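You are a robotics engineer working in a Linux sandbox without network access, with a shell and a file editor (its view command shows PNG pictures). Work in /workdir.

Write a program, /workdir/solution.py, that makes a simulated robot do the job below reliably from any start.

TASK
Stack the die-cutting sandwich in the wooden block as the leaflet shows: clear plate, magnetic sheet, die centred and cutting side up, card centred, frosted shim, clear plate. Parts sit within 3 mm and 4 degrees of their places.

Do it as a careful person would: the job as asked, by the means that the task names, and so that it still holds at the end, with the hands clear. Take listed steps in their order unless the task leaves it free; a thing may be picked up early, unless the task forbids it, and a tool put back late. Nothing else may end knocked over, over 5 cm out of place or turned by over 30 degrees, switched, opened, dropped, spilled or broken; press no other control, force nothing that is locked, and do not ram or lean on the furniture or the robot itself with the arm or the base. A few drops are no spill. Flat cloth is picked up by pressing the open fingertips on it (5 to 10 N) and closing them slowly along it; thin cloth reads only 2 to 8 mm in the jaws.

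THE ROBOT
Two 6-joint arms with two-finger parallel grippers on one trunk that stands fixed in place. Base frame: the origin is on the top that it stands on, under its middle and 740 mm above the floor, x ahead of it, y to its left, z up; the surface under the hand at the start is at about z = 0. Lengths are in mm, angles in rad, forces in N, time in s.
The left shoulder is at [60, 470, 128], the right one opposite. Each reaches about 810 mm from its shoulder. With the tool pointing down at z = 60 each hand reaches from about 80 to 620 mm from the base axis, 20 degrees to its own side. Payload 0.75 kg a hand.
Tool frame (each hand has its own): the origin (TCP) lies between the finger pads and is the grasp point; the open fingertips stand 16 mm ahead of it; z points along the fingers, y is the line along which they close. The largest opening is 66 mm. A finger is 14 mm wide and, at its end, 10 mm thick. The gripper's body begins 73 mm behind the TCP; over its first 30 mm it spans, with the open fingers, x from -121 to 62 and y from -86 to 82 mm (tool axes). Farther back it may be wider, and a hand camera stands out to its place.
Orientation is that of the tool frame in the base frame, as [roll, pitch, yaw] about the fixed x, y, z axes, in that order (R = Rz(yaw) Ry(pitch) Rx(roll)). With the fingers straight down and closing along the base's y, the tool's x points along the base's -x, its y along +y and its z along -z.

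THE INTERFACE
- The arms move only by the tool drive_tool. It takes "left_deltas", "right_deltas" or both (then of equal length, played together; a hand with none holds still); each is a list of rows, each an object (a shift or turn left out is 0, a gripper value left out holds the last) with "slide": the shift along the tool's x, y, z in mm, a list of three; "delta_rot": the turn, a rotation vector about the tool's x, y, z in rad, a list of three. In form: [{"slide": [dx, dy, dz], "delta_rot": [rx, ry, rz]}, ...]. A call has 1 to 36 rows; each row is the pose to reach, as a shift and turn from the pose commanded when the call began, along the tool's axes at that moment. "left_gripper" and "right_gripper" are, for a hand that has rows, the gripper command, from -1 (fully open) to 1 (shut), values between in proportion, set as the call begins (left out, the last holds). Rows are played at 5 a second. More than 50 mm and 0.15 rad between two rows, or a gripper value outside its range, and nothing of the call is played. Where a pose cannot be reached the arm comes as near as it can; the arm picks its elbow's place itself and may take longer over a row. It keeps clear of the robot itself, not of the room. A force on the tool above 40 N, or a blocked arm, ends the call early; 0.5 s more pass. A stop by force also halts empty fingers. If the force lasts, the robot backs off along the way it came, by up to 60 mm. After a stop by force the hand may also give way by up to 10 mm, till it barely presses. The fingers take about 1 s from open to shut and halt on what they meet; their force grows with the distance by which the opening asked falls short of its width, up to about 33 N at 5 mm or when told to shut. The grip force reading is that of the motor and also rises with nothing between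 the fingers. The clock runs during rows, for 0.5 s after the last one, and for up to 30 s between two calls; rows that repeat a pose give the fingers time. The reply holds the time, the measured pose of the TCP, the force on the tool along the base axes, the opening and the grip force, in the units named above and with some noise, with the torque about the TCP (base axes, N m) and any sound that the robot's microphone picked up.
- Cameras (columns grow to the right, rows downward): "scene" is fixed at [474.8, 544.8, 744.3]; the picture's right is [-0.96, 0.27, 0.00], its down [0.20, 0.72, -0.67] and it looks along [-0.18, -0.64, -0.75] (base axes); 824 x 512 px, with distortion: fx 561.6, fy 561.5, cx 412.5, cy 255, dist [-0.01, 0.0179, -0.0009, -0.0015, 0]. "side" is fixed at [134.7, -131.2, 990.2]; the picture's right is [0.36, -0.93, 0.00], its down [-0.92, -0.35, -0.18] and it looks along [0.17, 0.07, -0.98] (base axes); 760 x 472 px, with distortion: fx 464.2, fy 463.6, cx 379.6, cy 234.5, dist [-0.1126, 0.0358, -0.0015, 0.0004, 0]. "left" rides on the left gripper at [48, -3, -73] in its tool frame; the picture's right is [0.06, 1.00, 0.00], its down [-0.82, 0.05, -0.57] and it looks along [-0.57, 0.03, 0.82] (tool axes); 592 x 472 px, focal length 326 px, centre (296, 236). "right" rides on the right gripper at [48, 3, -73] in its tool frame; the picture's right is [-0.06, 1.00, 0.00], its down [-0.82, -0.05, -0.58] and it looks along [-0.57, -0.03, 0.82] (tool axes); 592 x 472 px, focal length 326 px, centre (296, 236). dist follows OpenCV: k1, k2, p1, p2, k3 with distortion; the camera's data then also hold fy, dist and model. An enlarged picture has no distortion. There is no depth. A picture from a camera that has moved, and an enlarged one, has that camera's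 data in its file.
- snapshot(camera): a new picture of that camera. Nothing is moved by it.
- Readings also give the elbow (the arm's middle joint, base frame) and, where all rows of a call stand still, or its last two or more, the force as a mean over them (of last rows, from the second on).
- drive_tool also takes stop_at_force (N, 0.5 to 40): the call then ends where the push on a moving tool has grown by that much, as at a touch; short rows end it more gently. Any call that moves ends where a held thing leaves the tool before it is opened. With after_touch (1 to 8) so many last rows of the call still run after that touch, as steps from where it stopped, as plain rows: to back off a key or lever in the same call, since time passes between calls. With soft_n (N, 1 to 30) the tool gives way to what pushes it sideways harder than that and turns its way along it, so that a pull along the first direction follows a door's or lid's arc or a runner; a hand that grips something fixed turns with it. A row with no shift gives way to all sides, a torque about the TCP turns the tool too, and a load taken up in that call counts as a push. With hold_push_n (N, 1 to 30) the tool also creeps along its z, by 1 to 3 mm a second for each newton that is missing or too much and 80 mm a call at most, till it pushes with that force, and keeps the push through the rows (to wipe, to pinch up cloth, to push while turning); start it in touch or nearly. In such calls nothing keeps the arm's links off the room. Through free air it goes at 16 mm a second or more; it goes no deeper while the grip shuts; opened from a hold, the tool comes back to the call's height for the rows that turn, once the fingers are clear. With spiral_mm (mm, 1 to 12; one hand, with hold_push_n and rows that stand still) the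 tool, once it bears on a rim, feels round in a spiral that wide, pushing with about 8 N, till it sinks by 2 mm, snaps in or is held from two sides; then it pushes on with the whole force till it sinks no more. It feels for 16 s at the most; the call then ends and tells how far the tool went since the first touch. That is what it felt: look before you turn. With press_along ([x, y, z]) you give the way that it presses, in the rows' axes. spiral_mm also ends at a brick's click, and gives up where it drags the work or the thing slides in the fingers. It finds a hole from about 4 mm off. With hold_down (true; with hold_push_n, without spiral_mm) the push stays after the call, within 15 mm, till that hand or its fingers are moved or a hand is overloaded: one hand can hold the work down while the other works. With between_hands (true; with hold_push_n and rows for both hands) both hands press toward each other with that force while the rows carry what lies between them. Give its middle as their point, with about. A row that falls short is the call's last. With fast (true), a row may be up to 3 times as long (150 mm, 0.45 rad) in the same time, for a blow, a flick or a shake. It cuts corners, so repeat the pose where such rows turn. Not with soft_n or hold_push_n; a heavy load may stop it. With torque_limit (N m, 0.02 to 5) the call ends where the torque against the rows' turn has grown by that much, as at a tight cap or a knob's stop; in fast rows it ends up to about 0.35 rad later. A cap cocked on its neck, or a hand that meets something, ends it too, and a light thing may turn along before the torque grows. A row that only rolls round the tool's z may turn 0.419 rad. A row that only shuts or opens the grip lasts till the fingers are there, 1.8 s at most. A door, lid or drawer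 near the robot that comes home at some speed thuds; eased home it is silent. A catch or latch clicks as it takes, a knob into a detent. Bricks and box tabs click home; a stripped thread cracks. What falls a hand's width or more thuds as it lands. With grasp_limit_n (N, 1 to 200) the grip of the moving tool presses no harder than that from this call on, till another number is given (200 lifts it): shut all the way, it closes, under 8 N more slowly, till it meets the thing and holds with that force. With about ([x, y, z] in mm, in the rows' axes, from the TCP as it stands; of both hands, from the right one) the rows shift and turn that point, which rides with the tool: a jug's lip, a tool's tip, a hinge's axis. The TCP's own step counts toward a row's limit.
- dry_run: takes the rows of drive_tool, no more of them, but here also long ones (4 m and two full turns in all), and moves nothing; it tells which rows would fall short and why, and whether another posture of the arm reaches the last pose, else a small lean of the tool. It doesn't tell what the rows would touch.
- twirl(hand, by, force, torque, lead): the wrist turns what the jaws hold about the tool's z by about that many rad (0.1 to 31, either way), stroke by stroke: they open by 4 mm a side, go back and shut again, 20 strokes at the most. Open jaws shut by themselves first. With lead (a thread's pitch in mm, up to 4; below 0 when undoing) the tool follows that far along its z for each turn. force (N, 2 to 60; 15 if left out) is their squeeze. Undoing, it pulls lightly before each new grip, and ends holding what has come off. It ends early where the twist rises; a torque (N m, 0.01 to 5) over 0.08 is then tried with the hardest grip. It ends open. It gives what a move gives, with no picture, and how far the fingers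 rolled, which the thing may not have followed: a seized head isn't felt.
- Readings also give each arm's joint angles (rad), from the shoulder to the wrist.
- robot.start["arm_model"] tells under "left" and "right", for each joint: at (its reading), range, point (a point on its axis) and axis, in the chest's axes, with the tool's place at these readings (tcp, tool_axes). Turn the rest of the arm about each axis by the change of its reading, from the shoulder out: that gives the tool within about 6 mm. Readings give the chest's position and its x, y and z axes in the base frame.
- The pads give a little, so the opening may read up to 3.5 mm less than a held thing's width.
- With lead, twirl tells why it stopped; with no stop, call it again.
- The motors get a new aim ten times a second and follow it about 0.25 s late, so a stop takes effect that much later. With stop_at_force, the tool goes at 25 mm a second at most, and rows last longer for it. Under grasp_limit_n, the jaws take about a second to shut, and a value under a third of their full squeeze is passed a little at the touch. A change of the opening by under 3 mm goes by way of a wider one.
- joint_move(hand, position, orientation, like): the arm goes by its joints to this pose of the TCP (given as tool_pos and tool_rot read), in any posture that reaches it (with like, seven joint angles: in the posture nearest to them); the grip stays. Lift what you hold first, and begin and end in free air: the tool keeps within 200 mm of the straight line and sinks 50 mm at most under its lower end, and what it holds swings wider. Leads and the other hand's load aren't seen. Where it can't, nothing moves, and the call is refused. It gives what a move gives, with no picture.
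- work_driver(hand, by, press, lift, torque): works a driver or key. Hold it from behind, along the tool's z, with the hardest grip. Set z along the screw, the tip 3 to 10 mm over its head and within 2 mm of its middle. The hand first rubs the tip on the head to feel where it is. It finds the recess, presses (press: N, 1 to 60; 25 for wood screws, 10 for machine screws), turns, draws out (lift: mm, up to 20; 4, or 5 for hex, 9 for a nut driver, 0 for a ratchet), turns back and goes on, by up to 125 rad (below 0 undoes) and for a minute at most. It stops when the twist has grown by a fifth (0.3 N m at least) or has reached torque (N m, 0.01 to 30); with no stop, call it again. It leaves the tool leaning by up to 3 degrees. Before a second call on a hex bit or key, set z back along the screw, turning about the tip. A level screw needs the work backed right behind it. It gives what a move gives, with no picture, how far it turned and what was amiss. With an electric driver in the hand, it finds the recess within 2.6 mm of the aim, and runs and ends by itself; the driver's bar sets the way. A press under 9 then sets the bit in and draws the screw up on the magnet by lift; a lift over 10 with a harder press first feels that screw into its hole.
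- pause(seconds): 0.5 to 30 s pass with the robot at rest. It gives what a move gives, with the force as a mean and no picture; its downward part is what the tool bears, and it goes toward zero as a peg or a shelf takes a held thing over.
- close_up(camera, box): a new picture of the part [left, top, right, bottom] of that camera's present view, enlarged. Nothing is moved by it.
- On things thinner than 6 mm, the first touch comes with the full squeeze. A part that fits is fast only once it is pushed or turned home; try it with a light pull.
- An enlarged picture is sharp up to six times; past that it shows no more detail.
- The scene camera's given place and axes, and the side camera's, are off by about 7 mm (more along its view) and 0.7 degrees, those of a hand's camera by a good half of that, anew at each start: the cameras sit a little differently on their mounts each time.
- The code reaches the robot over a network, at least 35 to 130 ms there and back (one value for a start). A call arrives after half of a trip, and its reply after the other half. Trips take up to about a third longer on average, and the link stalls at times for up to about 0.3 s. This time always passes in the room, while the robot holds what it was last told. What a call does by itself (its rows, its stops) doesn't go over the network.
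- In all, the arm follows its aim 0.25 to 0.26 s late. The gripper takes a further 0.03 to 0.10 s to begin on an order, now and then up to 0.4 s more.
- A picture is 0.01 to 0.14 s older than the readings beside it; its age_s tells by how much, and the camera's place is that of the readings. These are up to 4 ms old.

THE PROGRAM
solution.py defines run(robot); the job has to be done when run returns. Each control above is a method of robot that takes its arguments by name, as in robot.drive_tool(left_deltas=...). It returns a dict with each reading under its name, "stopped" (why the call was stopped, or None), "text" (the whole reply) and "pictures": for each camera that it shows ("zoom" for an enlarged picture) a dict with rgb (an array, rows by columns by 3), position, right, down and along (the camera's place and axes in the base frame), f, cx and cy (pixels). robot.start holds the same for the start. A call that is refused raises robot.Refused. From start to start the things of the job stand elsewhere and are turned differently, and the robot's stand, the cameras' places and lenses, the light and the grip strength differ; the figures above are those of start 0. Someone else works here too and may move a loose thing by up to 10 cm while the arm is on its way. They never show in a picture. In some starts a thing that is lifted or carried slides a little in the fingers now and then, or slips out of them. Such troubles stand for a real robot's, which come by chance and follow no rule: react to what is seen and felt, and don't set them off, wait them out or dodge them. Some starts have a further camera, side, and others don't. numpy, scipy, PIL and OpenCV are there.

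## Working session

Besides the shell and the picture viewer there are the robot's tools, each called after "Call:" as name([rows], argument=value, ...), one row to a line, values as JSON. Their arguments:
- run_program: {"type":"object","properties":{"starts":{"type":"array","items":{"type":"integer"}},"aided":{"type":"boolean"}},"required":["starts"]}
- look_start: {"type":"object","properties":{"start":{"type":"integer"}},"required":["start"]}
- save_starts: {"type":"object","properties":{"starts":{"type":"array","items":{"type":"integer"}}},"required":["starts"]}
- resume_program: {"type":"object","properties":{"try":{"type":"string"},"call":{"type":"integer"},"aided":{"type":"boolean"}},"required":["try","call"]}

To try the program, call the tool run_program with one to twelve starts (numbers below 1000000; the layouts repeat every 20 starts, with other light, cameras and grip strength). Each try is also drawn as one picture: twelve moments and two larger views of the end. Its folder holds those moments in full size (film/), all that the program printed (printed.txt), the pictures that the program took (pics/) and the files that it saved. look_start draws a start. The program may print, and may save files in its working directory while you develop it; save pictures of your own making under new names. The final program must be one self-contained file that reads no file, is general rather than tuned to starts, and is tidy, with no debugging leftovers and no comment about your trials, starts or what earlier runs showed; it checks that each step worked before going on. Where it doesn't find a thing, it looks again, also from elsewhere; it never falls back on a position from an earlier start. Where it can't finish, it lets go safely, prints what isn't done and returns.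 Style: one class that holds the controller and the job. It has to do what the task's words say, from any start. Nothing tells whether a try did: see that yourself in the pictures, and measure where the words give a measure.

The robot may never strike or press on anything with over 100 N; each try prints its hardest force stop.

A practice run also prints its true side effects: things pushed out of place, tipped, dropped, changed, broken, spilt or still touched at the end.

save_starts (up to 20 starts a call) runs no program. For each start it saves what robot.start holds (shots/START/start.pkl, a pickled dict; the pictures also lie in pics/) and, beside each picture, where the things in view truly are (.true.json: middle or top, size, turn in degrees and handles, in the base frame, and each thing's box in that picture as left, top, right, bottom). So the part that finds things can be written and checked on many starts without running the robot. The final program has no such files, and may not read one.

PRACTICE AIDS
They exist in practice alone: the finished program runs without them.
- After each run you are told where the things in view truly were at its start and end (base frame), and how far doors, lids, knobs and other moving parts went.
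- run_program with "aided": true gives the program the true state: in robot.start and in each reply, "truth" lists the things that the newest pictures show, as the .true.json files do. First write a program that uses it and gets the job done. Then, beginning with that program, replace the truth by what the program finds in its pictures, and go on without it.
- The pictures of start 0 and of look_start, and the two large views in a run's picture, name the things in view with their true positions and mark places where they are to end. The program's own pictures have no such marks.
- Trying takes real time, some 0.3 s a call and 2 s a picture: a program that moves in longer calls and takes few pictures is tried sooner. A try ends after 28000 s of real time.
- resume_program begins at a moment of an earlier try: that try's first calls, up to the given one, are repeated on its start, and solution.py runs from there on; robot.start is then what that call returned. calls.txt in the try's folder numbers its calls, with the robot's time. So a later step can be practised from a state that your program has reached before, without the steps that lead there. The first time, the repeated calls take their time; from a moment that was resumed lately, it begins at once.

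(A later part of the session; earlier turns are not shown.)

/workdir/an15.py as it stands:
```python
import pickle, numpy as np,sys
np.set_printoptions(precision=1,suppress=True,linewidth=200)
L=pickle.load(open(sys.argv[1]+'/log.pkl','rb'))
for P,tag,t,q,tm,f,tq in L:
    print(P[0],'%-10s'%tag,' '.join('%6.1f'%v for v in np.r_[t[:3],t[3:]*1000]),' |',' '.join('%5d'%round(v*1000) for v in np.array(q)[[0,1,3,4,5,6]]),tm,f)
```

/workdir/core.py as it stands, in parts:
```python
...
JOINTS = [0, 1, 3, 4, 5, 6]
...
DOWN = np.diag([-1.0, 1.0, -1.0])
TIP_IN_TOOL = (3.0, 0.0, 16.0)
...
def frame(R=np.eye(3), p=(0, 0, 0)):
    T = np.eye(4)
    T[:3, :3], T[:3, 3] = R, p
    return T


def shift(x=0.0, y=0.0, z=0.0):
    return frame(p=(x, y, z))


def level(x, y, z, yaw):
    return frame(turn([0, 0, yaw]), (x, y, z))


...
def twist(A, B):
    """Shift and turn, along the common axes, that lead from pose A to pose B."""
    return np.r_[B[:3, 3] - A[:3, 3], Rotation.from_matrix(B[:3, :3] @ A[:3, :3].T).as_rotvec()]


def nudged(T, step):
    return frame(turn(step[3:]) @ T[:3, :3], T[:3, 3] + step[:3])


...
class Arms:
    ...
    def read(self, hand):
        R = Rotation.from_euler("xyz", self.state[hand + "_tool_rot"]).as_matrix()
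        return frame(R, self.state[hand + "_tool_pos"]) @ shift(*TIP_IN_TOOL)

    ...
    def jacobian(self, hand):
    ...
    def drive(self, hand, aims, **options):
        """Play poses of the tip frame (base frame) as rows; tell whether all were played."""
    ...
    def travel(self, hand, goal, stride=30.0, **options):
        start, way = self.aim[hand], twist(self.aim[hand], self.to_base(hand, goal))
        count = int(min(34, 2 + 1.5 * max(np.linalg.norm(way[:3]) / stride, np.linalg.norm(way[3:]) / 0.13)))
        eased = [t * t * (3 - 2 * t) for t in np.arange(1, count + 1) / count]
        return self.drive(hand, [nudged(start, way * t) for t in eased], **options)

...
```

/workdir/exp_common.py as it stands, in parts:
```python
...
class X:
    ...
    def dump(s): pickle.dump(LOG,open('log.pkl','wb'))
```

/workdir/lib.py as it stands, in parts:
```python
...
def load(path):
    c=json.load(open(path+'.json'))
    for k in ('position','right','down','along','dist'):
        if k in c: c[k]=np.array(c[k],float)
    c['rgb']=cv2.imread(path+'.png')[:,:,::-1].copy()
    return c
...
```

```bash
cd /workdir && python an15.py runs/010_start10 | cut -c5-
```

```text
arrive        1.3   -4.3  -10.5  -22.9    8.7  -12.3  |  1271   888   602     2  1677  -288 9.4 [-3.9, -12.1, -2.0]
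pause         0.2   -3.1  -11.5  -23.0    6.7   -7.3  |  1274   894   593     0  1679  -290 40.1 [0.0, -2.4, -0.9]
x0.1          0.2   -3.1  -11.5  -23.0    6.7   -7.3  |  1274   894   593     0  1679  -290 40.9 [-1.0, -1.9, -0.4]
x0.1          0.2   -3.1  -11.6  -23.0    6.7   -7.3  |  1274   894   593     0  1679  -290 41.7 [-0.8, -2.7, 0.5]
x0.1          0.1   -3.1  -11.6  -23.0    6.7   -7.3  |  1274   894   593     0  1679  -290 42.5 [-1.6, -4.5, -0.7]
x0.1          0.1   -3.0  -11.6  -23.0    6.7   -7.3  |  1274   895   593     0  1679  -290 43.4 [0.5, 0.3, 0.6]
x0.1          0.0   -3.1  -11.7  -23.0    8.7   -7.3  |  1274   895   593     0  1679  -290 44.2 [-1.5, -3.3, -0.6]
x0.1          0.0   -3.0  -11.7  -23.0    8.7   -7.3  |  1274   895   593     0  1679  -290 45.0 [-1.1, -4.0, -0.6]
x0.1         -0.1   -3.0  -11.8  -23.0    8.7   -7.3  |  1274   895   593     0  1679  -290 45.8 [-0.8, -3.6, -0.9]
x0.1         -0.1   -3.0  -11.8  -23.0    8.7   -7.3  |  1274   895   593     0  1679  -290 46.6 [-1.0, -3.3, -0.9]
x0.1         -0.1   -3.0  -11.8  -25.0    8.7   -7.3  |  1274   895   593     0  1679  -290 47.5 [-1.2, -4.1, -0.5]
x0.1         -0.1   -3.0  -11.9  -25.0    8.7   -7.3  |  1274   895   593     0  1679  -290 48.3 [-1.3, -3.8, -0.7]
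x0.3         -0.2   -3.0  -11.9  -25.0    8.7   -7.3  |  1274   895   593     0  1679  -290 49.1 [-0.5, -3.2, -0.4]
x0.3         -0.0   -2.8  -11.9  -23.0    6.7   -7.3  |  1274   895   593     0  1679  -291 50.0 [1.8, 4.7, 1.6]
x0.3         -0.0   -2.5  -11.9  -23.0    6.7   -7.3  |  1274   895   593     0  1677  -291 50.8 [0.3, 4.0, 1.2]
x0.3         -0.1   -2.5  -12.0  -23.0    6.7   -7.3  |  1274   895   593     0  1677  -291 51.6 [1.4, 3.6, 1.9]
x0.3         -0.1   -2.6  -12.0  -23.0    6.7   -7.3  |  1274   895   593     0  1677  -291 52.4 [-0.7, -2.7, -0.3]
x0.3         -0.1   -2.5  -12.1  -23.0    6.7   -7.3  |  1274   895   593     0  1677  -291 53.2 [1.5, 2.6, 1.1]
x0.3         -0.1   -2.5  -12.2  -23.0    6.7   -7.3  |  1274   895   593     0  1677  -291 54.1 [1.1, 3.7, 1.3]
x0.3         -0.1   -2.5  -12.3  -25.0    6.7   -7.3  |  1274   895   595     0  1677  -291 54.9 [0.9, 3.3, 1.9]
x0.3         -0.1   -2.4  -12.4  -23.0    6.7   -5.3  |  1274   895   595     0  1677  -291 55.7 [1.8, 3.7, 1.6]
x0.3         -0.1   -2.5  -12.5  -23.0    6.7   -5.3  |  1274   895   595     0  1677  -291 56.5 [0.4, 3.9, 1.9]
x0.6         -0.1   -2.5  -12.6  -25.0    6.7   -5.3  |  1274   895   595     0  1676  -291 57.4 [-0.6, -2.6, -0.5]
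x0.6         -0.4   -2.9  -12.6  -26.0    8.7   -5.3  |  1274   895   595     0  1679  -291 58.2 [-3.2, -10.4, -2.2]
x0.6         -0.4   -2.8  -12.5  -26.0    8.7   -5.3  |  1274   895   595     0  1679  -291 59.0 [-2.9, -10.4, -1.7]
x0.6         -0.4   -3.0  -12.5  -26.0    8.7   -5.3  |  1274   895   593     0  1679  -291 59.8 [-2.4, -6.7, -1.1]
x0.6         -0.1   -2.3  -12.7  -23.0    7.7   -5.3  |  1274   895   595     0  1676  -291 60.6 [1.2, 5.3, 1.0]
x0.6         -0.3   -2.5  -12.9  -24.0    8.7   -5.3  |  1274   897   595     0  1677  -291 61.5 [-1.4, -2.3, -1.6]
x0.6         -0.3   -2.5  -12.9  -24.0    8.7   -5.3  |  1274   897   595     0  1677  -291 62.3 [-0.6, -3.1, -0.4]
x0.6         -0.3   -2.5  -12.9  -24.0    8.7   -5.3  |  1274   897   595     0  1677  -291 63.1 [-1.1, -1.0, 0.3]
x0.6         -0.3   -2.5  -13.0  -24.0    8.7   -5.3  |  1274   897   595     0  1677  -291 63.9 [0.8, 2.5, 1.0]
x0.6         -0.3   -2.6  -13.0  -24.0    8.7   -5.3  |  1274   897   595     0  1677  -291 64.8 [1.1, 3.2, 0.8]
x1.2         -0.4   -2.8  -13.1  -24.0    8.7   -5.3  |  1274   897   595     0  1677  -291 65.6 [-0.9, -4.0, -0.1]
x1.2         -0.6   -3.3  -12.9  -28.0    8.7   -5.3  |  1274   897   595     0  1679  -291 66.4 [-3.6, -10.9, -2.6]
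x1.2         -0.6   -3.2  -12.9  -28.0    8.7   -5.3  |  1274   897   595     0  1679  -291 67.2 [-1.9, -9.3, -2.0]
x1.2         -0.6   -3.2  -12.8  -26.0    8.7   -5.3  |  1274   897   593     0  1681  -291 68.0 [0.2, -1.6, -0.7]
x1.2         -0.6   -3.1  -12.9  -26.0    8.7   -5.3  |  1274   897   593     0  1681  -291 68.8 [0.5, -2.4, -1.0]
x1.2         -0.6   -3.1  -12.9  -26.0    8.7   -5.3  |  1274   897   593     0  1679  -291 69.7 [-1.1, -2.0, 0.1]
x1.2         -0.6   -3.2  -12.9  -28.0    8.7   -5.3  |  1274   897   593     0  1681  -291 70.5 [-3.0, -10.1, -1.4]
x1.2         -0.4   -2.7  -11.0  -24.0    8.7   -5.3  |  1274   897   586     0  1684  -291 71.5 [-3.4, -8.7, -1.6]
x1.2         -0.1   -2.2  -11.1  -23.0    7.7   -5.3  |  1274   897   588     0  1681  -291 72.3 [0.9, 1.5, 0.8]
x1.2         -0.1   -2.1  -11.4  -21.0    6.6   -5.3  |  1274   897   588     0  1681  -291 73.2 [1.3, 2.9, 1.1]
x2.5         -0.1   -2.1  -11.5  -21.0    6.6   -5.3  |  1274   897   588     0  1681  -291 74.0 [0.5, 2.1, 2.0]
x2.5         -0.5   -2.8  -11.4  -25.0    8.7   -5.3  |  1274   897   588     0  1684  -291 74.8 [-2.3, -5.1, -1.4]
x2.5         -0.3   -2.4  -11.7  -23.0    6.7   -5.3  |  1274   897   588     0  1681  -291 75.6 [0.2, 2.8, 1.0]
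x2.5         -0.2   -2.2  -12.6  -25.0    6.7   -5.3  |  1274   899   592     0  1679  -291 76.5 [-1.6, -1.9, 0.0]
x2.5         -0.4   -3.0  -15.1  -28.0    8.7   -5.3  |  1274   897   599     0  1674  -291 77.3 [3.0, 8.0, 1.7]
x2.5         -0.5   -3.1  -13.4  -28.0    8.7   -5.3  |  1274   897   593     0  1681  -291 78.1 [-3.3, -10.1, -2.3]
x2.5         -0.1   -2.6  -13.5  -24.0    6.7   -5.3  |  1274   897   593     0  1676  -291 78.9 [1.7, 6.7, 1.8]
x2.5         -0.6   -3.0  -13.4  -28.0    8.7   -5.3  |  1274   897   593     0  1681  -291 79.7 [-2.3, -8.3, -0.9]
x2.5         -0.4   -2.5  -13.3  -26.0    8.7   -5.3  |  1274   897   593     0  1677  -291 80.6 [-1.3, -2.6, -0.7]
x2.5         -0.2   -2.8  -10.6  -25.0    6.7   -5.3  |  1274   899   585     0  1686  -291 81.4 [-2.3, -7.4, -0.9]
ramp          0.0   -2.3  -13.6  -25.0    8.7   -5.3  |  1274   901   590     0  1679  -291 84.6 [2.3, 6.8, 1.9]
ramp          0.2   -2.1  -13.4  -25.0    6.7   -5.3  |  1274   901   588     0  1679  -291 87.8 [3.0, 6.0, 1.7]
ramp          0.2   -1.9  -12.0  -23.0    6.7   -5.3  |  1274   901   583     0  1682  -291 91.1 [-0.3, 0.6, 0.4]
ramp         -0.3   -2.8  -15.1  -28.0    8.6   -3.3  |  1274   901   593     0  1677  -293 94.3 [1.5, 4.7, 1.4]
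ramp         -0.4   -3.3  -15.0  -30.0    8.6   -3.3  |  1274   901   593     0  1679  -293 97.5 [-2.4, -6.9, -1.2]
ramp         -0.0   -2.2  -14.2  -26.0    8.6   -3.3  |  1274   901   590     0  1677  -293 100.8 [-0.3, -1.3, -0.9]
ramp         -0.1   -2.6  -15.2  -28.0    8.6   -3.3  |  1274   901   593     0  1677  -293 104.0 [-0.2, 3.1, -0.1]
ramp         -0.1   -2.5  -14.4  -26.0    8.6   -3.3  |  1274   901   590     0  1679  -293 107.2 [2.2, 4.9, 1.3]
ramp         -0.0   -2.2  -13.3  -24.0    7.6   -3.3  |  1274   901   586     0  1679  -293 110.4 [1.4, 5.9, 2.0]
ramp          0.3   -1.9  -12.6  -23.0    7.6   -3.3  |  1274   901   585     0  1681  -293 113.7 [-0.4, -3.5, -0.6]
roll          0.3   -1.9  -12.6  -23.0    7.6   -3.3  |  1274   902   585     0  1681  -293 114.5 [-0.3, -3.6, -0.6]
roll          0.3   -1.9  -12.7  -24.0    7.6   -3.3  |  1274   902   585     0  1681  -293 115.3 [-0.6, -2.2, 0.1]
roll          0.3   -1.9  -12.7  -24.0    7.6   -3.3  |  1274   902   585     0  1681  -293 116.1 [-0.4, -3.1, 0.1]
roll         -0.2   -2.5  -14.7  -28.0    8.7   -4.3  |  1274   902   592     0  1679  -293 117.0 [2.3, 7.2, 1.6]
roll         -0.2   -2.6  -15.3  -28.0    8.7   -4.3  |  1274   902   593     0  1677  -293 117.8 [2.5, 7.5, 1.4]
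roll         -0.2   -2.7  -15.3  -28.0    8.7   -4.3  |  1274   902   593     0  1677  -293 118.6 [3.0, 7.8, 1.9]
roll         -0.3   -2.8  -15.3  -30.0    8.7   -4.3  |  1274   902   593     0  1677  -293 119.4 [2.1, 7.5, 0.9]
roll         -0.3   -2.9  -15.4  -30.0    8.7   -4.3  |  1274   901   593     0  1677  -293 120.2 [2.5, 6.6, 0.7]
roll         -0.3   -2.9  -15.4  -30.0    8.7   -4.3  |  1274   901   595     0  1677  -293 121.1 [2.4, 6.4, 0.7]
roll         -0.3   -2.9  -15.4  -30.0    8.7   -4.3  |  1274   901   595     0  1677  -293 121.9 [1.6, 7.1, 1.9]
y            -0.4   -3.0  -15.5  -30.0    8.7   -4.3  |  1274   901   595     0  1677  -293 122.7 [2.0, 5.5, 0.7]
y            -0.3   -3.3  -14.3  -31.0    8.6   -3.3  |  1276   901   592     0  1682  -293 123.5 [-2.7, -8.8, -1.5]
y            -0.2   -3.0  -14.2  -30.0    8.6   -3.3  |  1276   901   590     0  1681  -293 124.3 [-0.3, -1.8, -0.6]
y            -0.2   -2.9  -14.2  -30.0    8.6   -3.3  |  1276   901   590     0  1681  -293 125.2 [-1.2, 0.3, 0.3]
y            -0.2   -2.9  -14.2  -30.0    8.6   -3.3  |  1276   901   590     0  1681  -293 126.0 [-0.9, -1.2, 0.6]
y            -0.2   -2.9  -14.2  -30.0    8.6   -3.3  |  1276   901   590     0  1681  -293 126.8 [0.1, -0.6, -0.9]
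y            -0.3   -2.8  -14.2  -28.0    8.6   -3.3  |  1276   901   590     0  1681  -293 127.6 [-1.8, -7.0, -0.9]
y            -0.6   -2.9  -13.3  -30.0    8.6   -3.3  |  1276   901   588     0  1684  -293 128.5 [-2.6, -9.6, -2.1]
y            -0.6   -2.9  -13.1  -30.0    8.6   -3.3  |  1276   901   586     0  1684  -293 129.3 [-2.4, -9.1, -1.7]
y            -0.2   -1.8  -11.1  -24.0    6.6   -3.3  |  1276   902   578     0  1688  -293 130.1 [-3.1, -11.2, -2.1]
y            -0.1   -1.7  -11.1  -23.0    6.6   -3.3  |  1276   902   578     0  1688  -293 130.9 [-3.9, -11.6, -1.4]
y            -0.1   -1.6  -11.1  -23.0    6.6   -3.3  |  1276   902   576     0  1688  -293 131.8 [-2.9, -11.0, -1.5]
y            -0.1   -1.6  -11.1  -23.0    6.6   -3.3  |  1276   902   576     0  1688  -293 132.6 [-2.9, -11.3, -1.4]
y            -0.1   -1.5  -11.1  -23.0    6.6   -3.3  |  1276   904   576     0  1688  -293 133.4 [-3.3, -10.0, -1.8]
y            -0.1   -1.6  -11.1  -23.0    6.6   -3.3  |  1276   904   576     0  1688  -293 134.2 [-1.9, -7.3, -0.9]
y            -0.1   -1.3  -11.1  -23.0    6.6   -3.3  |  1276   904   576     0  1686  -293 135.1 [-0.1, -1.1, 1.3]
```

```bash
cd /workdir && cat > exp4.py <<'E'

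import pickle
np.set_printoptions(precision=1,suppress=True,linewidth=200)
LOG=[]
class X(Arms):
    def note(self,*a): pass
def run(robot):
    x=X(robot); st=robot.start; x.base=np.eye(4)
    for h,s in (('left',1),('right',-1)):
        p=[250,400*s,220]
        x.state=robot.joint_move(hand=h,position=p,orientation=[np.pi,0,np.pi],like=st[h+'_joint angles'])
        x.aim[h]=frame(DOWN,p)@shift(*TIP_IN_TOOL)
    h='left'; rng=np.random.default_rng(0)
    for P in ((225,70,90),):
        G=level(*P,-np.pi/2)@frame(DOWN)
        x.travel(h,G); J=x.jacobian(h)
        def rec(tag):
            LOG.append(dict(tag=tag,G=G,aim=x.aim[h],read=x.read(h),J=x.jacobian(h),state={k:v for k,v in x.state.items() if k.startswith(h) or k=='time_s'}))
        rec('arrive')
        x.state=robot.pause(seconds=20); rec('pause'); print(x.state['text'])
        for k in range(40):
            A=nudged(G,np.r_[rng.normal(0,1.5,3),0,0,0]); x.drive(h,[A]*4); rec('trans')
        print(x.state['text'])
        for k in range(60):
            A=nudged(G,J@(rng.normal(0,1,6)*[5,10,8,8,4,5]*1e-3)); x.drive(h,[A]*4); rec('joint')
        for k in range(40):
            A=nudged(G,J@(rng.normal(0,1,6)*[5,10,8,8,4,5]*1e-3)); x.drive(h,[nudged(A,np.array([0,0,6,0,0,0.])),A,A,A,A]); rec('kick')
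        for k in range(30):
            A=nudged(G,J[:,4]*1e-3*(k if k<12 else 24-k)); x.drive(h,[A]*4); rec('pitch')
    pickle.dump(LOG,open('log.pkl','wb'))
E
cat core.py exp4.py > solution.py
```

```text
(no output)
```

Call:
run_program(starts=[10], aided=true)

```text
start 10: the program ran to its end; ended at 279 s after 174 calls; force stops 0; side effects: none; picture: runs/011_start10/film.png
truly, at the start (base frame, mm): lay-up block middle [225.0, 70.0, 31.0], turned -90.0 degrees; narrow cutting plate middle [195.0, 280.0, 19.0], turned -90.0 degrees; narrow magnetic sheet middle [325.0, -140.0, 18.0], turned -90.0 degrees; snowflake die middle [345.0, 130.0, 18.0], turned -90.0 degrees; card panel middle [345.0, 25.0, 18.0], turned -90.0 degrees; narrow frosted shim middle [325.0, 280.0, 18.0], turned -90.0 degrees; narrow cutting plate middle [195.0, -140.0, 19.0], turned -90.0 degrees; green project board middle [270.0, 70.0, 9.0], turned -90.0 degrees; sandwich leaflet middle [544.0, 53.0, 133.0], turned -89.0 degrees
truly, at the end (base frame, mm): lay-up block middle [225.0, 70.0, 31.0], turned -90.0 degrees; narrow cutting plate middle [195.0, 280.0, 19.0], turned -90.0 degrees; narrow magnetic sheet middle [325.0, -140.0, 18.0], turned -90.0 degrees; snowflake die middle [345.0, 130.0, 18.0], turned -90.0 degrees; card panel middle [345.0, 25.0, 18.0], turned -90.0 degrees; narrow frosted shim middle [325.0, 280.0, 18.0], turned -90.0 degrees; narrow cutting plate middle [195.0, -140.0, 19.0], turned -90.0 degrees; green project board middle [270.0, 70.0, 9.0], turned -90.0 degrees; sandwich leaflet middle [544.0, 53.0, 133.0], turned -89.0 degrees
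time_s: 29.0
left_tool_pos: [225.0, 70.7, 98.1]
left_tool_rot: [-3.134, -0.021, 1.574]
left_force: [-0.1, 2.2, 0.2]
left_mean force: [-1.47, 4.03, -0.44]
left_ft_torque: [-0.04, 0.0, -0.02]
left_finger_gap: 66.1
left_gripper_force: 0.1
left_joint angles: [1.18, 0.325, 0.0, 1.569, -0.002, 1.271, -0.387]
left_elbow: [118.8, 330.3, 391.5]
right_tool_pos: [248.9, -399.9, 216.2]
right_tool_rot: [-3.136, -0.016, 3.14]
right_force: [0.9, 0.5, 0.1]
right_mean force: [1.57, 1.22, 0.69]
right_ft_torque: [0.01, 0.01, -0.03]
right_finger_gap: 66.0
right_gripper_force: 0.0
right_joint angles: [0.356, -0.513, 0.0, 2.093, 0.0, 1.58, 0.356]
right_elbow: [-30.7, -502.6, 418.0]
chest position: [0.3, -0.0, 128.0]
chest axes: [[1.0, 0.0, 0.0], [0.0, 1.0, 0.0], [0.0, 0.0, 1.0]]
time_s: 85.9
left_tool_pos: [222.9, 69.9, 97.6]
left_tool_rot: [-3.133, -0.03, 1.569]
left_force: [-0.2, -2.6, 0.0]
left_mean force: [0.54, -1.52, 0.2]
left_ft_torque: [0.05, 0.03, 0.07]
left_finger_gap: 66.1
left_gripper_force: 0.0
left_joint angles: [1.185, 0.33, 0.0, 1.564, -0.003, 1.279, -0.386]
left_elbow: [117.2, 327.3, 391.1]
right_tool_pos: [248.6, -400.4, 216.4]
right_tool_rot: [-3.136, -0.014, 3.14]
right_force: [0.6, 0.3, -0.1]
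right_mean force: [0.12, 0.29, -0.07]
right_ft_torque: [0.0, -0.01, -0.03]
right_finger_gap: 66.0
right_gripper_force: 0.0
right_joint angles: [0.354, -0.515, 0.0, 2.093, 0.0, 1.58, 0.354]
right_elbow: [-33.8, -502.2, 419.9]
left joints allow a turn about the tool's z of: [2.618, -3.316]
chest position: [0.3, -0.0, 128.0]
chest axes: [[1.0, 0.0, 0.0], [0.0, 1.0, 0.0], [0.0, 0.0, 1.0]]
```

```bash
cd /workdir && cat > an16.py <<'E'
import pickle, numpy as np,sys
from core import *
np.set_printoptions(precision=2,suppress=True,linewidth=200)
L=pickle.load(open('runs/011_start10/log.pkl','rb'))
h='left'; rows=[]
for r in L:
    J=r['J']; s=r['state']
    qc=np.linalg.solve(J,twist(r['G'],r['aim']))*1000; q=np.linalg.solve(J,twist(r['G'],r['read']))*1000
    F=np.array(s[h+'_force']); T=np.array(s[h+'_ft_torque'])
    off=r['read'][:3,:3]@np.array(TIP_IN_TOOL)/1000
    T=T-np.cross(off,F)
    tau=J[:3].T@F/1000+J[3:].T@T
    rows.append((qc,q,tau,np.array(s[h+'_joint angles'])[JOINTS]*1000))
tags=np.array([r['tag'] for r in L])
qc,q,tau,qr=(np.array(a) for a in zip(*rows))
print('joint reading vs pose-derived sd',(qr-q).std(0))
for t in ('trans','joint','kick','pitch'):
    m=tags==t
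    print(t,'lag mean',(qc-q)[m].mean(0),'sd',(qc-q)[m].std(0),'tau sd',tau[m].std(0))
    for j in range(6):
        A=np.c_[qc[m,j],qr[m,j]-qr[0,j],np.ones(m.sum())]; c,*_=np.linalg.lstsq(A,tau[m,j],rcond=None)
        print('   j',j,'coef',c[:2]*1000,'res Nm',(tau[m,j]-A@c).std().round(3),'res mrad',((tau[m,j]-A@c).std()/abs(c[0])).round(2), 'tau range',tau[m,j].min().round(2),tau[m,j].max().round(2))
m=tags=='pitch'
for a,b,c in zip(qc[m],qr[m]-qr[m][0],tau[m]): print('%5.1f'%a[4],b,c)
E
python an16.py
```

```text
joint reading vs pose-derived sd [0.69 0.84 0.96 0.83 0.99 0.92]
trans lag mean [ -1.51 -16.57  -5.79   2.33  -3.7   -1.19] sd [3.51 4.56 6.35 0.67 2.14 3.66] tau sd [0.22 0.51 1.25 0.12 0.67 0.05]
   j 0 coef [-32.57  11.1 ] res Nm 0.187 res mrad 5.75 tau range -0.5 0.45
   j 1 coef [66.27 45.97] res Nm 0.438 res mrad 6.61 tau range -0.76 1.0
   j 2 coef [-189.48  177.1 ] res Nm 0.434 res mrad 2.29 tau range -1.91 2.52
   j 3 coef [-890.68  -50.41] res Nm 0.08 res mrad 0.09 tau range -0.2 0.26
   j 4 coef [84.67  1.06] res Nm 0.55 res mrad 6.49 tau range -1.06 1.42
   j 5 coef [-13.64  11.33] res Nm 0.022 res mrad 1.58 tau range -0.1 0.09
joint lag mean [ -1.22 -21.04  -4.07   1.    -1.92  -1.4 ] sd [3.64 8.49 5.49 2.71 3.18 3.41] tau sd [0.21 0.58 1.16 0.1  0.72 0.05]
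   j 0 coef [-17.21  33.8 ] res Nm 0.201 res mrad 11.66 tau range -0.6 0.43
   j 1 coef [-32.81  37.93] res Nm 0.511 res mrad 15.58 tau range -1.14 1.46
   j 2 coef [-171.32  165.88] res Nm 0.682 res mrad 3.98 tau range -2.26 2.52
   j 3 coef [-7.08  4.91] res Nm 0.096 res mrad 13.54 tau range -0.28 0.21
   j 4 coef [-81.7   47.56] res Nm 0.691 res mrad 8.46 tau range -1.42 1.46
   j 5 coef [-7.96  2.49] res Nm 0.033 res mrad 4.21 tau range -0.08 0.09
kick lag mean [  0.05 -20.76  -0.07   1.07  -4.57   0.71] sd [2.9  7.41 5.42 2.62 3.94 3.23] tau sd [0.22 0.51 1.07 0.12 0.66 0.05]
   j 0 coef [-16.49  -5.15] res Nm 0.205 res mrad 12.43 tau range -0.46 0.51
   j 1 coef [-33.87  25.45] res Nm 0.442 res mrad 13.04 tau range -1.12 0.91
   j 2 coef [-124.93   83.18] res Nm 0.766 res mrad 6.13 tau range -2.14 1.98
   j 3 coef [-15.59  13.74] res Nm 0.109 res mrad 6.99 tau range -0.21 0.28
   j 4 coef [-22.64  44.6 ] res Nm 0.632 res mrad 27.91 tau range -1.3 1.19
   j 5 coef [-10.73   6.39] res Nm 0.031 res mrad 2.93 tau range -0.09 0.09
pitch lag mean [  1.96 -16.82  -0.6   -0.48  -4.35  -0.81] sd [0.85 0.77 1.49 1.95 3.79 1.03] tau sd [0.2  0.32 0.84 0.1  0.47 0.05]
   j 0 coef [-281067.51     -24.68] res Nm 0.197 res mrad 0.0 tau range -0.4 0.38
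   j 1 coef [23116.85   120.24] res Nm 0.229 res mrad 0.01 tau range -0.83 0.45
   j 2 coef [34891.52  -291.36] res Nm 0.673 res mrad 0.02 tau range -1.76 1.85
   j 3 coef [-1219.96    21.9 ] res Nm 0.089 res mrad 0.07 tau range -0.18 0.23
   j 4 coef [-50.75 106.39] res Nm 0.254 res mrad 5.01 tau range -0.81 1.12
   j 5 coef [1723.78   23.11] res Nm 0.041 res mrad 0.02 tau range -0.06 0.1
  0.0 [0. 0. 0. 0. 0. 0.] [ 0.16 -0.5   0.34  0.19  0.42  0.1 ]
  1.0 [ 0.  0.  2.  0.  0. -1.] [ 0.38 -0.59 -0.38  0.23  0.02  0.05]
  2.0 [ 0.  2.  2.  0.  0. -1.] [-0.25 -0.44 -0.03 -0.02  0.27  0.06]
  3.0 [ 0.  2.  2.  0.  0. -1.] [-0.36 -0.47  0.05 -0.06  0.27  0.09]
  4.0 [ 0.  2.  2.  0.  0. -1.] [-0.02 -0.48 -0.61  0.07 -0.15  0.04]
  5.0 [ 0.  2.  2.  0.  0. -1.] [-0.1   0.1  -0.61  0.05 -0.46  0.08]
  6.0 [ 0.  2.  3.  0.  0. -3.] [-0.02 -0.43 -0.54  0.08 -0.13  0.06]
  7.0 [ 0.  2.  5.  0. -4. -3.] [ 0.14 -0.83 -1.76  0.14 -0.81  0.06]
  8.0 [ 0.  2.  5.  0. -4. -3.] [-0.08 -0.72 -1.15  0.07 -0.42  0.07]
  9.0 [ 0.  2.  5.  0. -4. -3.] [ 0.05 -0.53 -0.97  0.05 -0.44  0.03]
 10.0 [ 0.  2.  7.  0. -4. -3.] [-0.27 -0.22 -0.87 -0.05 -0.5   0.05]
 10.9 [ 0.  2.  7.  0.  5. -3.] [ 0.14  0.02  0.24  0.09  0.19 -0.04]
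 11.9 [ 0.  2.  7.  0.  5. -3.] [-0.02 -0.11  0.19 -0.    0.19 -0.01]
 10.9 [ 0.  2.  7.  0.  5. -3.] [-0.14 -0.09  0.73 -0.04  0.54 -0.  ]
  9.9 [ 0.  2.  5.  0.  5. -3.] [-0.27 -0.05  0.66 -0.1   0.51 -0.04]
  8.9 [ 0.  2.  5.  0.  5. -3.] [0.27 0.29 1.52 0.16 0.91 0.02]
  8.0 [ 0.  2.  5.  0.  5. -3.] [0.07 0.15 1.16 0.03 0.76 0.04]
  7.0 [ 0.  2.  3.  0.  7. -3.] [ 0.25  0.19  1.74  0.12  1.12 -0.  ]
  6.0 [ 0.  2.  3.  0.  7. -3.] [-0.4   0.45  1.85 -0.12  1.04  0.03]
  5.0 [ 2.  4.  3. -4.  3. -3.] [-0.36  0.08  0.   -0.18  0.03 -0.06]
  4.0 [ 2.  4.  3. -4.  3. -3.] [-0.3   0.02  0.51 -0.14  0.4  -0.05]
  3.0 [ 2.  4.  2. -5.  3. -3.] [ 0.17  0.29  0.71  0.07  0.39 -0.03]
  2.0 [ 2.  4.  2. -5.  3. -1.] [ 0.07  0.18  0.47  0.02  0.3  -0.05]
  1.0 [ 2.  4.  2. -5.  3. -1.] [ 0.05 -0.1   0.33  0.    0.31 -0.06]
  0.0 [ 2.  4.  2. -4. -6. -1.] [-0.01 -0.35 -1.04 -0.09 -0.52 -0.05]
 -1.0 [ 2.  4.  3. -4. -7. -1.] [-0.   -0.27 -0.33  0.   -0.07  0.02]
 -2.0 [ 2.  4.  3. -4. -7. -1.] [-0.2   0.04 -0.2  -0.1  -0.15 -0.02]
 -3.0 [ 2.  4.  3. -4. -7. -1.] [-0.19 -0.28 -0.37 -0.12 -0.1  -0.01]
 -4.0 [ 2.  4.  3. -4. -7. -1.] [-0.17 -0.48 -0.48 -0.06 -0.07  0.01]
 -5.0 [ 2.  4.  3. -4. -7. -1.] [ 0.06 -0.04  0.26  0.01  0.22 -0.01]
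```

```bash
cd /workdir && cat >> an16.py <<'E'
print()
for t,n in (('trans',40),('joint',25)):
  m=np.nonzero(tags==t)[0][:n]
  for k in m: print(t,' | '.join('%6.1f %6.1f %6.1f'%(qc[k,j],qr[k,j]-qr[1,j],qc[k,j]-qr[k,j]+qr[1,j]) for j in range(6)))
E
python an16.py | tail -66
```

```text
trans   -0.2    0.0   -0.2 |   -0.2    0.0   -0.2 |   -3.1    0.0   -3.1 |   -0.0    0.0   -0.0 |    3.3    5.0   -1.7 |   -0.2    0.0   -0.2
trans    0.4    0.0    0.4 |    2.0    1.0    1.0 |   -4.9   -2.0   -2.9 |    0.0    0.0    0.0 |    3.0    5.0   -2.0 |    0.4    0.0    0.4
trans   -5.4    0.0   -5.4 |   -0.7    1.0   -1.7 |    4.8   -2.0    6.8 |   -0.1    0.0   -0.1 |   -4.1    1.0   -5.1 |   -5.3   -2.0   -3.3
trans    4.8    3.0    1.8 |    0.4    1.0   -0.6 |   -0.8   -2.0    1.2 |    0.1    0.0    0.1 |    0.4    3.0   -2.6 |    4.8    0.0    4.8
trans    7.7    7.0    0.7 |   -1.2    1.0   -2.2 |    8.4   -2.0   10.4 |    0.2    0.0    0.2 |   -7.2   -2.0   -5.2 |    7.6    1.0    6.6
trans    3.0    7.0   -4.0 |    1.6    1.0    0.6 |   -0.8   -2.0    1.2 |    0.1    0.0    0.1 |   -0.8    0.0   -0.8 |    3.0    1.0    2.0
trans   -2.7    7.0   -9.7 |   -3.7    1.0   -4.7 |    6.3   -2.0    8.3 |   -0.1    0.0   -0.1 |   -2.6    0.0   -2.6 |   -2.6    1.0   -3.6
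trans   -3.5    5.0   -8.5 |    4.8    1.0    3.8 |   -9.2   -2.0   -7.2 |   -0.1    0.0   -0.1 |    4.4    3.0    1.4 |   -3.5    1.0   -4.5
trans   -3.0    5.0   -8.0 |    2.4    1.0    1.4 |    0.3   -2.0    2.3 |   -0.1    0.0   -0.1 |   -2.7    1.0   -3.7 |   -3.0    0.0   -3.0
trans    3.5    5.0   -1.5 |    0.0    1.0   -1.0 |   -1.2   -3.0    1.8 |    0.1    0.0    0.1 |    1.2    1.0    0.2 |    3.5    0.0    3.5
trans    3.5    5.0   -1.5 |   -0.6    3.0   -3.6 |    1.8   -3.0    4.8 |    0.1    0.0    0.1 |   -1.2    1.0   -2.2 |    3.5    0.0    3.5
trans   -2.0    5.0   -7.0 |   -0.5    3.0   -3.5 |   -1.0   -3.0    2.0 |   -0.1    0.0   -0.1 |    1.6    5.0   -3.4 |   -2.0    0.0   -2.0
trans    2.2    5.0   -2.8 |   -1.8    3.0   -4.8 |   -1.3   -3.0    1.7 |    0.1    0.0    0.1 |    3.1    5.0   -1.9 |    2.2    0.0    2.2
trans   -3.1    3.0   -6.1 |    5.9    3.0    2.9 |  -17.0  -10.0   -7.0 |   -0.1    0.0   -0.1 |   11.1   12.0   -0.9 |   -3.1    0.0   -3.1
trans   -5.3    2.0   -7.3 |   -1.4    3.0   -4.4 |    0.8   -9.0    9.8 |   -0.1    0.0   -0.1 |    0.6    3.0   -2.4 |   -5.2   -2.0   -3.2
trans   -0.9    2.0   -2.9 |  -10.1    3.0  -13.1 |    5.1   -7.0   12.1 |   -0.0    0.0   -0.0 |    4.9    7.0   -2.1 |   -0.9   -2.0    1.1
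trans   -7.4    2.0   -9.4 |   -3.1    3.0   -6.1 |    2.9   -7.0    9.9 |   -0.2   -1.0    0.8 |    0.2    3.0   -2.8 |   -7.4   -2.0   -5.4
trans    3.8    2.0    1.8 |   -3.2    3.0   -6.2 |    1.4   -7.0    8.4 |    0.1    0.0    0.1 |    1.8    1.0    0.8 |    3.8   -4.0    7.8
trans    3.6    3.0    0.6 |   -4.7    3.0   -7.7 |    5.0   -5.0   10.0 |    0.1   -1.0    1.1 |   -0.3    1.0   -1.3 |    3.6   -2.0    5.6
trans   -0.7    3.0   -3.7 |    7.5    5.0    2.5 |   -8.1   -5.0   -3.1 |   -0.0   -1.0    1.0 |    0.6    1.0   -0.4 |   -0.7   -2.0    1.3
trans    2.9    3.0   -0.1 |    1.6    5.0   -3.4 |  -11.6   -7.0   -4.6 |    0.1   -1.0    1.1 |   10.0    8.0    2.0 |    2.8   -2.0    4.8
trans    1.1    3.0   -1.9 |   -1.9    5.0   -6.9 |    4.3   -5.0    9.3 |    0.0   -1.0    1.0 |   -2.4    0.0   -2.4 |    1.1   -2.0    3.1
trans   -6.7    0.0   -6.7 |   -3.9    5.0   -8.9 |    2.7   -5.0    7.7 |   -0.2   -1.0    0.8 |    1.2    0.0    1.2 |   -6.7   -4.0   -2.7
trans    6.9    5.0    1.9 |   -5.3    5.0  -10.3 |    4.5   -3.0    7.5 |    0.2   -1.0    1.2 |    0.8    3.0   -2.2 |    6.9    0.0    6.9
trans   -2.4    5.0   -7.4 |    1.6    5.0   -3.4 |  -12.1   -7.0   -5.1 |   -0.1   -1.0    0.9 |   10.5   10.0    0.5 |   -2.4    0.0   -2.4
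trans    5.0    5.0    0.0 |   -0.9    5.0   -5.9 |   -3.5   -7.0    3.5 |    0.2   -1.0    1.2 |    4.4   10.0   -5.6 |    5.0    0.0    5.0
trans   -2.7    5.0   -7.7 |   -9.0    5.0  -14.0 |   12.9   -2.0   14.9 |   -0.1   -1.0    0.9 |   -3.9    1.0   -4.9 |   -2.7    0.0   -2.7
trans    2.5    5.0   -2.5 |    2.3    5.0   -2.7 |    2.3   -2.0    4.3 |    0.1   -1.0    1.1 |   -4.5    0.0   -4.5 |    2.5    0.0    2.5
trans    3.2    5.0   -1.8 |   -6.0    5.0  -11.0 |    6.1   -2.0    8.1 |    0.1   -1.0    1.1 |   -0.2    1.0   -1.2 |    3.2    0.0    3.2
trans   -3.1    5.0   -8.1 |    3.0    5.0   -2.0 |  -13.5   -7.0   -6.5 |   -0.1   -1.0    0.9 |   10.5   10.0    0.5 |   -3.1    0.0   -3.1
trans   -1.1    5.0   -6.1 |   -6.7    5.0  -11.7 |   12.6    4.0    8.6 |   -0.0   -1.0    1.0 |   -5.9   -6.0    0.1 |   -1.1    0.0   -1.1
trans    2.0    5.0   -3.0 |   -4.1    5.0   -9.1 |    0.8    4.0   -3.2 |    0.1   -1.0    1.1 |    3.3    3.0    0.3 |    2.0    0.0    2.0
trans    0.2    5.0   -4.8 |    5.0    5.0    0.0 |   -0.7    4.0   -4.7 |    0.0   -1.0    1.0 |   -4.4   -2.0   -2.4 |    0.3    0.0    0.3
trans    3.8    5.0   -1.2 |   -6.3    5.0  -11.3 |    4.5    2.0    2.5 |    0.1   -1.0    1.1 |    1.8    3.0   -1.2 |    3.8    0.0    3.8
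trans    1.9    5.0   -3.1 |    3.0    5.0   -2.0 |   -9.3   -5.0   -4.3 |    0.1   -1.0    1.1 |    6.3    8.0   -1.7 |    1.9    0.0    1.9
trans    5.0    5.0   -0.0 |   -0.1    5.0   -5.1 |   -3.1   -5.0    1.9 |    0.2   -1.0    1.2 |    3.2    8.0   -4.8 |    4.9    0.0    4.9
trans    6.6    5.0    1.6 |   -4.8    5.0   -9.8 |   10.4   -3.0   13.4 |    0.2   -1.0    1.2 |   -5.6    1.0   -6.6 |    6.6    1.0    5.6
trans   -0.2    5.0   -5.2 |    0.2    5.0   -4.8 |   -1.4   -3.0    1.6 |   -0.0   -1.0    1.0 |    1.2    1.0    0.2 |   -0.3    1.0   -1.3
trans   -1.2    5.0   -6.2 |    2.3    5.0   -2.7 |  -11.1   -5.0   -6.1 |   -0.0   -1.0    1.0 |    8.7   10.0   -1.3 |   -1.2    1.0   -2.2
trans   -3.4    5.0   -8.4 |   -4.3    5.0   -9.3 |    0.4   -5.0    5.4 |   -0.1   -1.0    0.9 |    3.8    8.0   -4.2 |   -3.4    1.0   -4.4
joint    3.9    5.0   -1.1 |    8.4    5.0    3.4 |    0.7   -2.0    2.7 |  -11.3  -12.0    0.7 |   -0.5   -4.0    3.5 |   -4.0   -2.0   -2.0
joint   -7.1    0.0   -7.1 |    2.6    5.0   -2.4 |   -4.6   -2.0   -2.6 |   -8.3   -7.0   -1.3 |   -4.2   -9.0    4.8 |    1.4   -2.0    3.4
joint    1.7    5.0   -3.3 |   13.4   10.0    3.4 |   -0.3   -2.0    1.7 |    8.5    4.0    4.5 |    5.5    7.0   -1.5 |    5.6    7.0   -1.4
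joint  -11.8    0.0  -11.8 |   12.4   12.0    0.4 |    2.6   -3.0    5.6 |    3.5    4.0   -0.5 |    1.5    5.0   -3.5 |    1.9    7.0   -5.1
joint    1.6    2.0   -0.4 |   -3.5   12.0  -15.5 |  -15.2  -12.0   -3.2 |   -1.0    2.0   -3.0 |   -3.4   -6.0    2.6 |    5.4    7.0   -1.6
joint   -1.4    2.0   -3.4 |    0.9   12.0  -11.1 |   -6.8  -12.0    5.2 |   -4.0   -3.0   -1.0 |   -0.1   -6.0    5.9 |   -7.5   -2.0   -5.5
joint    1.5    2.0   -0.5 |   -1.0   12.0  -13.0 |   -9.3  -12.0    2.7 |  -19.2  -14.0   -5.2 |    1.9    1.0    0.9 |   -1.7   -4.0    2.3
joint   -2.6    2.0   -4.6 |   -2.2   12.0  -14.2 |   14.5    5.0    9.5 |   -0.5    0.0   -0.5 |    0.2    0.0    0.2 |   -7.3   -4.0   -3.3
joint    8.2    9.0   -0.8 |    9.6   12.0   -2.4 |    8.1    5.0    3.1 |    0.7    0.0    0.7 |    3.7    0.0    3.7 |    1.7    1.0    0.7
joint    3.0    9.0   -6.0 |   -1.4   12.0  -13.4 |  -11.8   -7.0   -4.8 |    8.0    9.0   -1.0 |   -7.9  -11.0    3.1 |   -1.2    0.0   -1.2
joint   -1.0    9.0  -10.0 |  -10.4   10.0  -20.4 |    5.1   -7.0   12.1 |   -1.7   -3.0    1.3 |   -1.9   -2.0    0.1 |    2.7    3.0   -0.3
joint   -2.4    5.0   -7.4 |   13.9   10.0    3.9 |    2.6   -5.0    7.6 |   -3.7   -1.0   -2.7 |   -7.6   -6.0   -1.6 |   -6.6    0.0   -6.6
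joint    5.4    5.0    0.4 |   -0.4   10.0  -10.4 |   -2.3   -5.0    2.7 |   13.1   11.0    2.1 |   -5.3   -4.0   -1.3 |   -3.0    0.0   -3.0
joint   -2.3    5.0   -7.3 |    5.9   10.0   -4.1 |   -5.4   -7.0    1.6 |   -5.0   -5.0    0.0 |   -6.3   -7.0    0.7 |    3.7    0.0    3.7
joint    4.0    5.0   -1.0 |   -4.7   10.0  -14.7 |    1.4   -5.0    6.4 |  -10.4   -5.0   -5.4 |   -1.9   -6.0    4.1 |    6.9    1.0    5.9
joint    0.6    5.0   -4.4 |   23.4   21.0    2.4 |   -7.1   -7.0   -0.1 |    4.8    0.0    4.8 |   -0.3    1.0   -1.3 |    2.6    3.0   -0.4
joint   -0.0    5.0   -5.0 |   -5.5   17.0  -22.5 |   -6.7   -7.0    0.3 |   24.4   21.0    3.4 |   -0.6    1.0   -1.6 |  -10.1    0.0  -10.1
joint   -3.3    5.0   -8.3 |    6.8   15.0   -8.2 |   -3.9   -7.0    3.1 |   10.9   18.0   -7.1 |    3.9    7.0   -3.1 |   -0.8    0.0   -0.8
joint   -2.3    5.0   -7.3 |  -10.0   12.0  -22.0 |   -5.5   -9.0    3.5 |  -11.8   -8.0   -3.8 |    4.8    7.0   -2.2 |    7.9    3.0    4.9
joint   -6.2    2.0   -8.2 |  -11.6   10.0  -21.6 |  -13.9  -14.0    0.1 |   -7.8   -8.0    0.2 |  -13.0   -7.0   -6.0 |   -5.6   -2.0   -3.6
joint    6.5    5.0    1.5 |   -3.4   10.0  -13.4 |    6.9   -3.0    9.9 |   -3.8   -3.0   -0.8 |    7.0    8.0   -1.0 |    1.0   -2.0    3.0
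joint   -2.0    5.0   -7.0 |   25.9   21.0    4.9 |   -3.4   -3.0   -0.4 |   -9.6  -12.0    2.4 |    1.2    0.0    1.2 |   -0.2   -2.0    1.8
joint    5.3    5.0    0.3 |   -9.2    8.0  -17.2 |    6.5   -3.0    9.5 |    6.8    5.0    1.8 |   -2.8   -4.0    1.2 |    0.8   -2.0    2.8
joint   -4.2    5.0   -9.2 |   23.7   17.0    6.7 |   -6.3   -3.0   -3.3 |   -3.5   -1.0   -2.5 |   -3.8   -9.0    5.2 |   -1.8   -2.0    0.2
joint   -0.0    5.0   -5.0 |    7.7   17.0   -9.3 |   -5.1   -5.0   -0.1 |   -1.5   -1.0   -0.5 |   -5.5   -7.0    1.5 |   -4.1   -2.0   -2.1
```

```bash
cd /workdir && cat > exp4.py <<'E'

import pickle
np.set_printoptions(precision=1,suppress=True,linewidth=200)
LOG=[]
class X(Arms):
    def note(self,*a): pass
def run(robot):
    x=X(robot); st=robot.start; x.base=np.eye(4)
    for h,s in (('left',1),('right',-1)):
        p=[250,400*s,220]
        x.state=robot.joint_move(hand=h,position=p,orientation=[np.pi,0,np.pi],like=st[h+'_joint angles'])
        x.aim[h]=frame(DOWN,p)@shift(*TIP_IN_TOOL)
    h='left'; rng=np.random.default_rng(0)
    for P in ((225,70,90),):
        G=level(*P,-np.pi/2)@frame(DOWN)
        x.travel(h,G); J=x.jacobian(h)
        def rec(tag):
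            LOG.append(dict(tag=tag,G=G,aim=x.aim[h],read=x.read(h),J=x.jacobian(h),state={k:v for k,v in x.state.items() if k.startswith(h) or k=='time_s'}))
        rec('arrive')
        x.state=robot.pause(seconds=25); rec('pause')
        seq=list(range(0,14,2))+list(range(14,-6,-2))+list(range(-6,2,2))
        for tag,kick in (('none',None),('roll12',J[:,5]*0.012),('roll30',J[:,5]*0.03),('arm12',(J[:,1]+J[:,2])*0.006),('roll100',J[:,5]*0.1)):
            for c in seq:
                A=nudged(G,J[:,4]*1e-3*c); x.drive(h,([] if kick is None else [nudged(A,kick)])+[A]*2); rec(tag)
    pickle.dump(LOG,open('log.pkl','wb'))
E
cat core.py exp4.py > solution.py
cat > an17.py <<'E'
import pickle, numpy as np,sys
from core import *
np.set_printoptions(precision=1,suppress=True,linewidth=200)
L=pickle.load(open(sys.argv[1]+'/log.pkl','rb'))
h='left'; q0=np.array(L[1]['state'][h+'_joint angles'])[JOINTS]
for r in L:
    J=r['J']; s=r['state']
    qc=np.linalg.solve(J,twist(r['G'],r['aim']))*1000
    print('%-8s %5.1f |'%(r['tag'],qc[4]),' '.join('%4d'%round(v) for v in (np.array(s[h+'_joint angles'])[JOINTS]-q0)*1000),twist(L[1]['read'],r['read'])[:3],s[h+'_force'])
E
```

```text
(no output)
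```

Call:
run_program(starts=[10], aided=true)

```text
start 10: the program ran to its end; ended at 158 s after 109 calls; force stops 0; side effects: none; picture: runs/012_start10/film.png
truly, at the start (base frame, mm): lay-up block middle [225.0, 70.0, 31.0], turned -90.0 degrees; narrow cutting plate middle [195.0, 280.0, 19.0], turned -90.0 degrees; narrow magnetic sheet middle [325.0, -140.0, 18.0], turned -90.0 degrees; snowflake die middle [345.0, 130.0, 18.0], turned -90.0 degrees; card panel middle [345.0, 25.0, 18.0], turned -90.0 degrees; narrow frosted shim middle [325.0, 280.0, 18.0], turned -90.0 degrees; narrow cutting plate middle [195.0, -140.0, 19.0], turned -90.0 degrees; green project board middle [270.0, 70.0, 9.0], turned -90.0 degrees; sandwich leaflet middle [544.0, 53.0, 133.0], turned -89.0 degrees
truly, at the end (base frame, mm): lay-up block middle [225.0, 70.0, 31.0], turned -90.0 degrees; narrow cutting plate middle [195.0, 280.0, 19.0], turned -90.0 degrees; narrow magnetic sheet middle [325.0, -140.0, 18.0], turned -90.0 degrees; snowflake die middle [345.0, 130.0, 18.0], turned -90.0 degrees; card panel middle [345.0, 25.0, 18.0], turned -90.0 degrees; narrow frosted shim middle [325.0, 280.0, 18.0], turned -90.0 degrees; narrow cutting plate middle [195.0, -140.0, 19.0], turned -90.0 degrees; green project board middle [270.0, 70.0, 9.0], turned -90.0 degrees; sandwich leaflet middle [544.0, 53.0, 133.0], turned -89.0 degrees
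```

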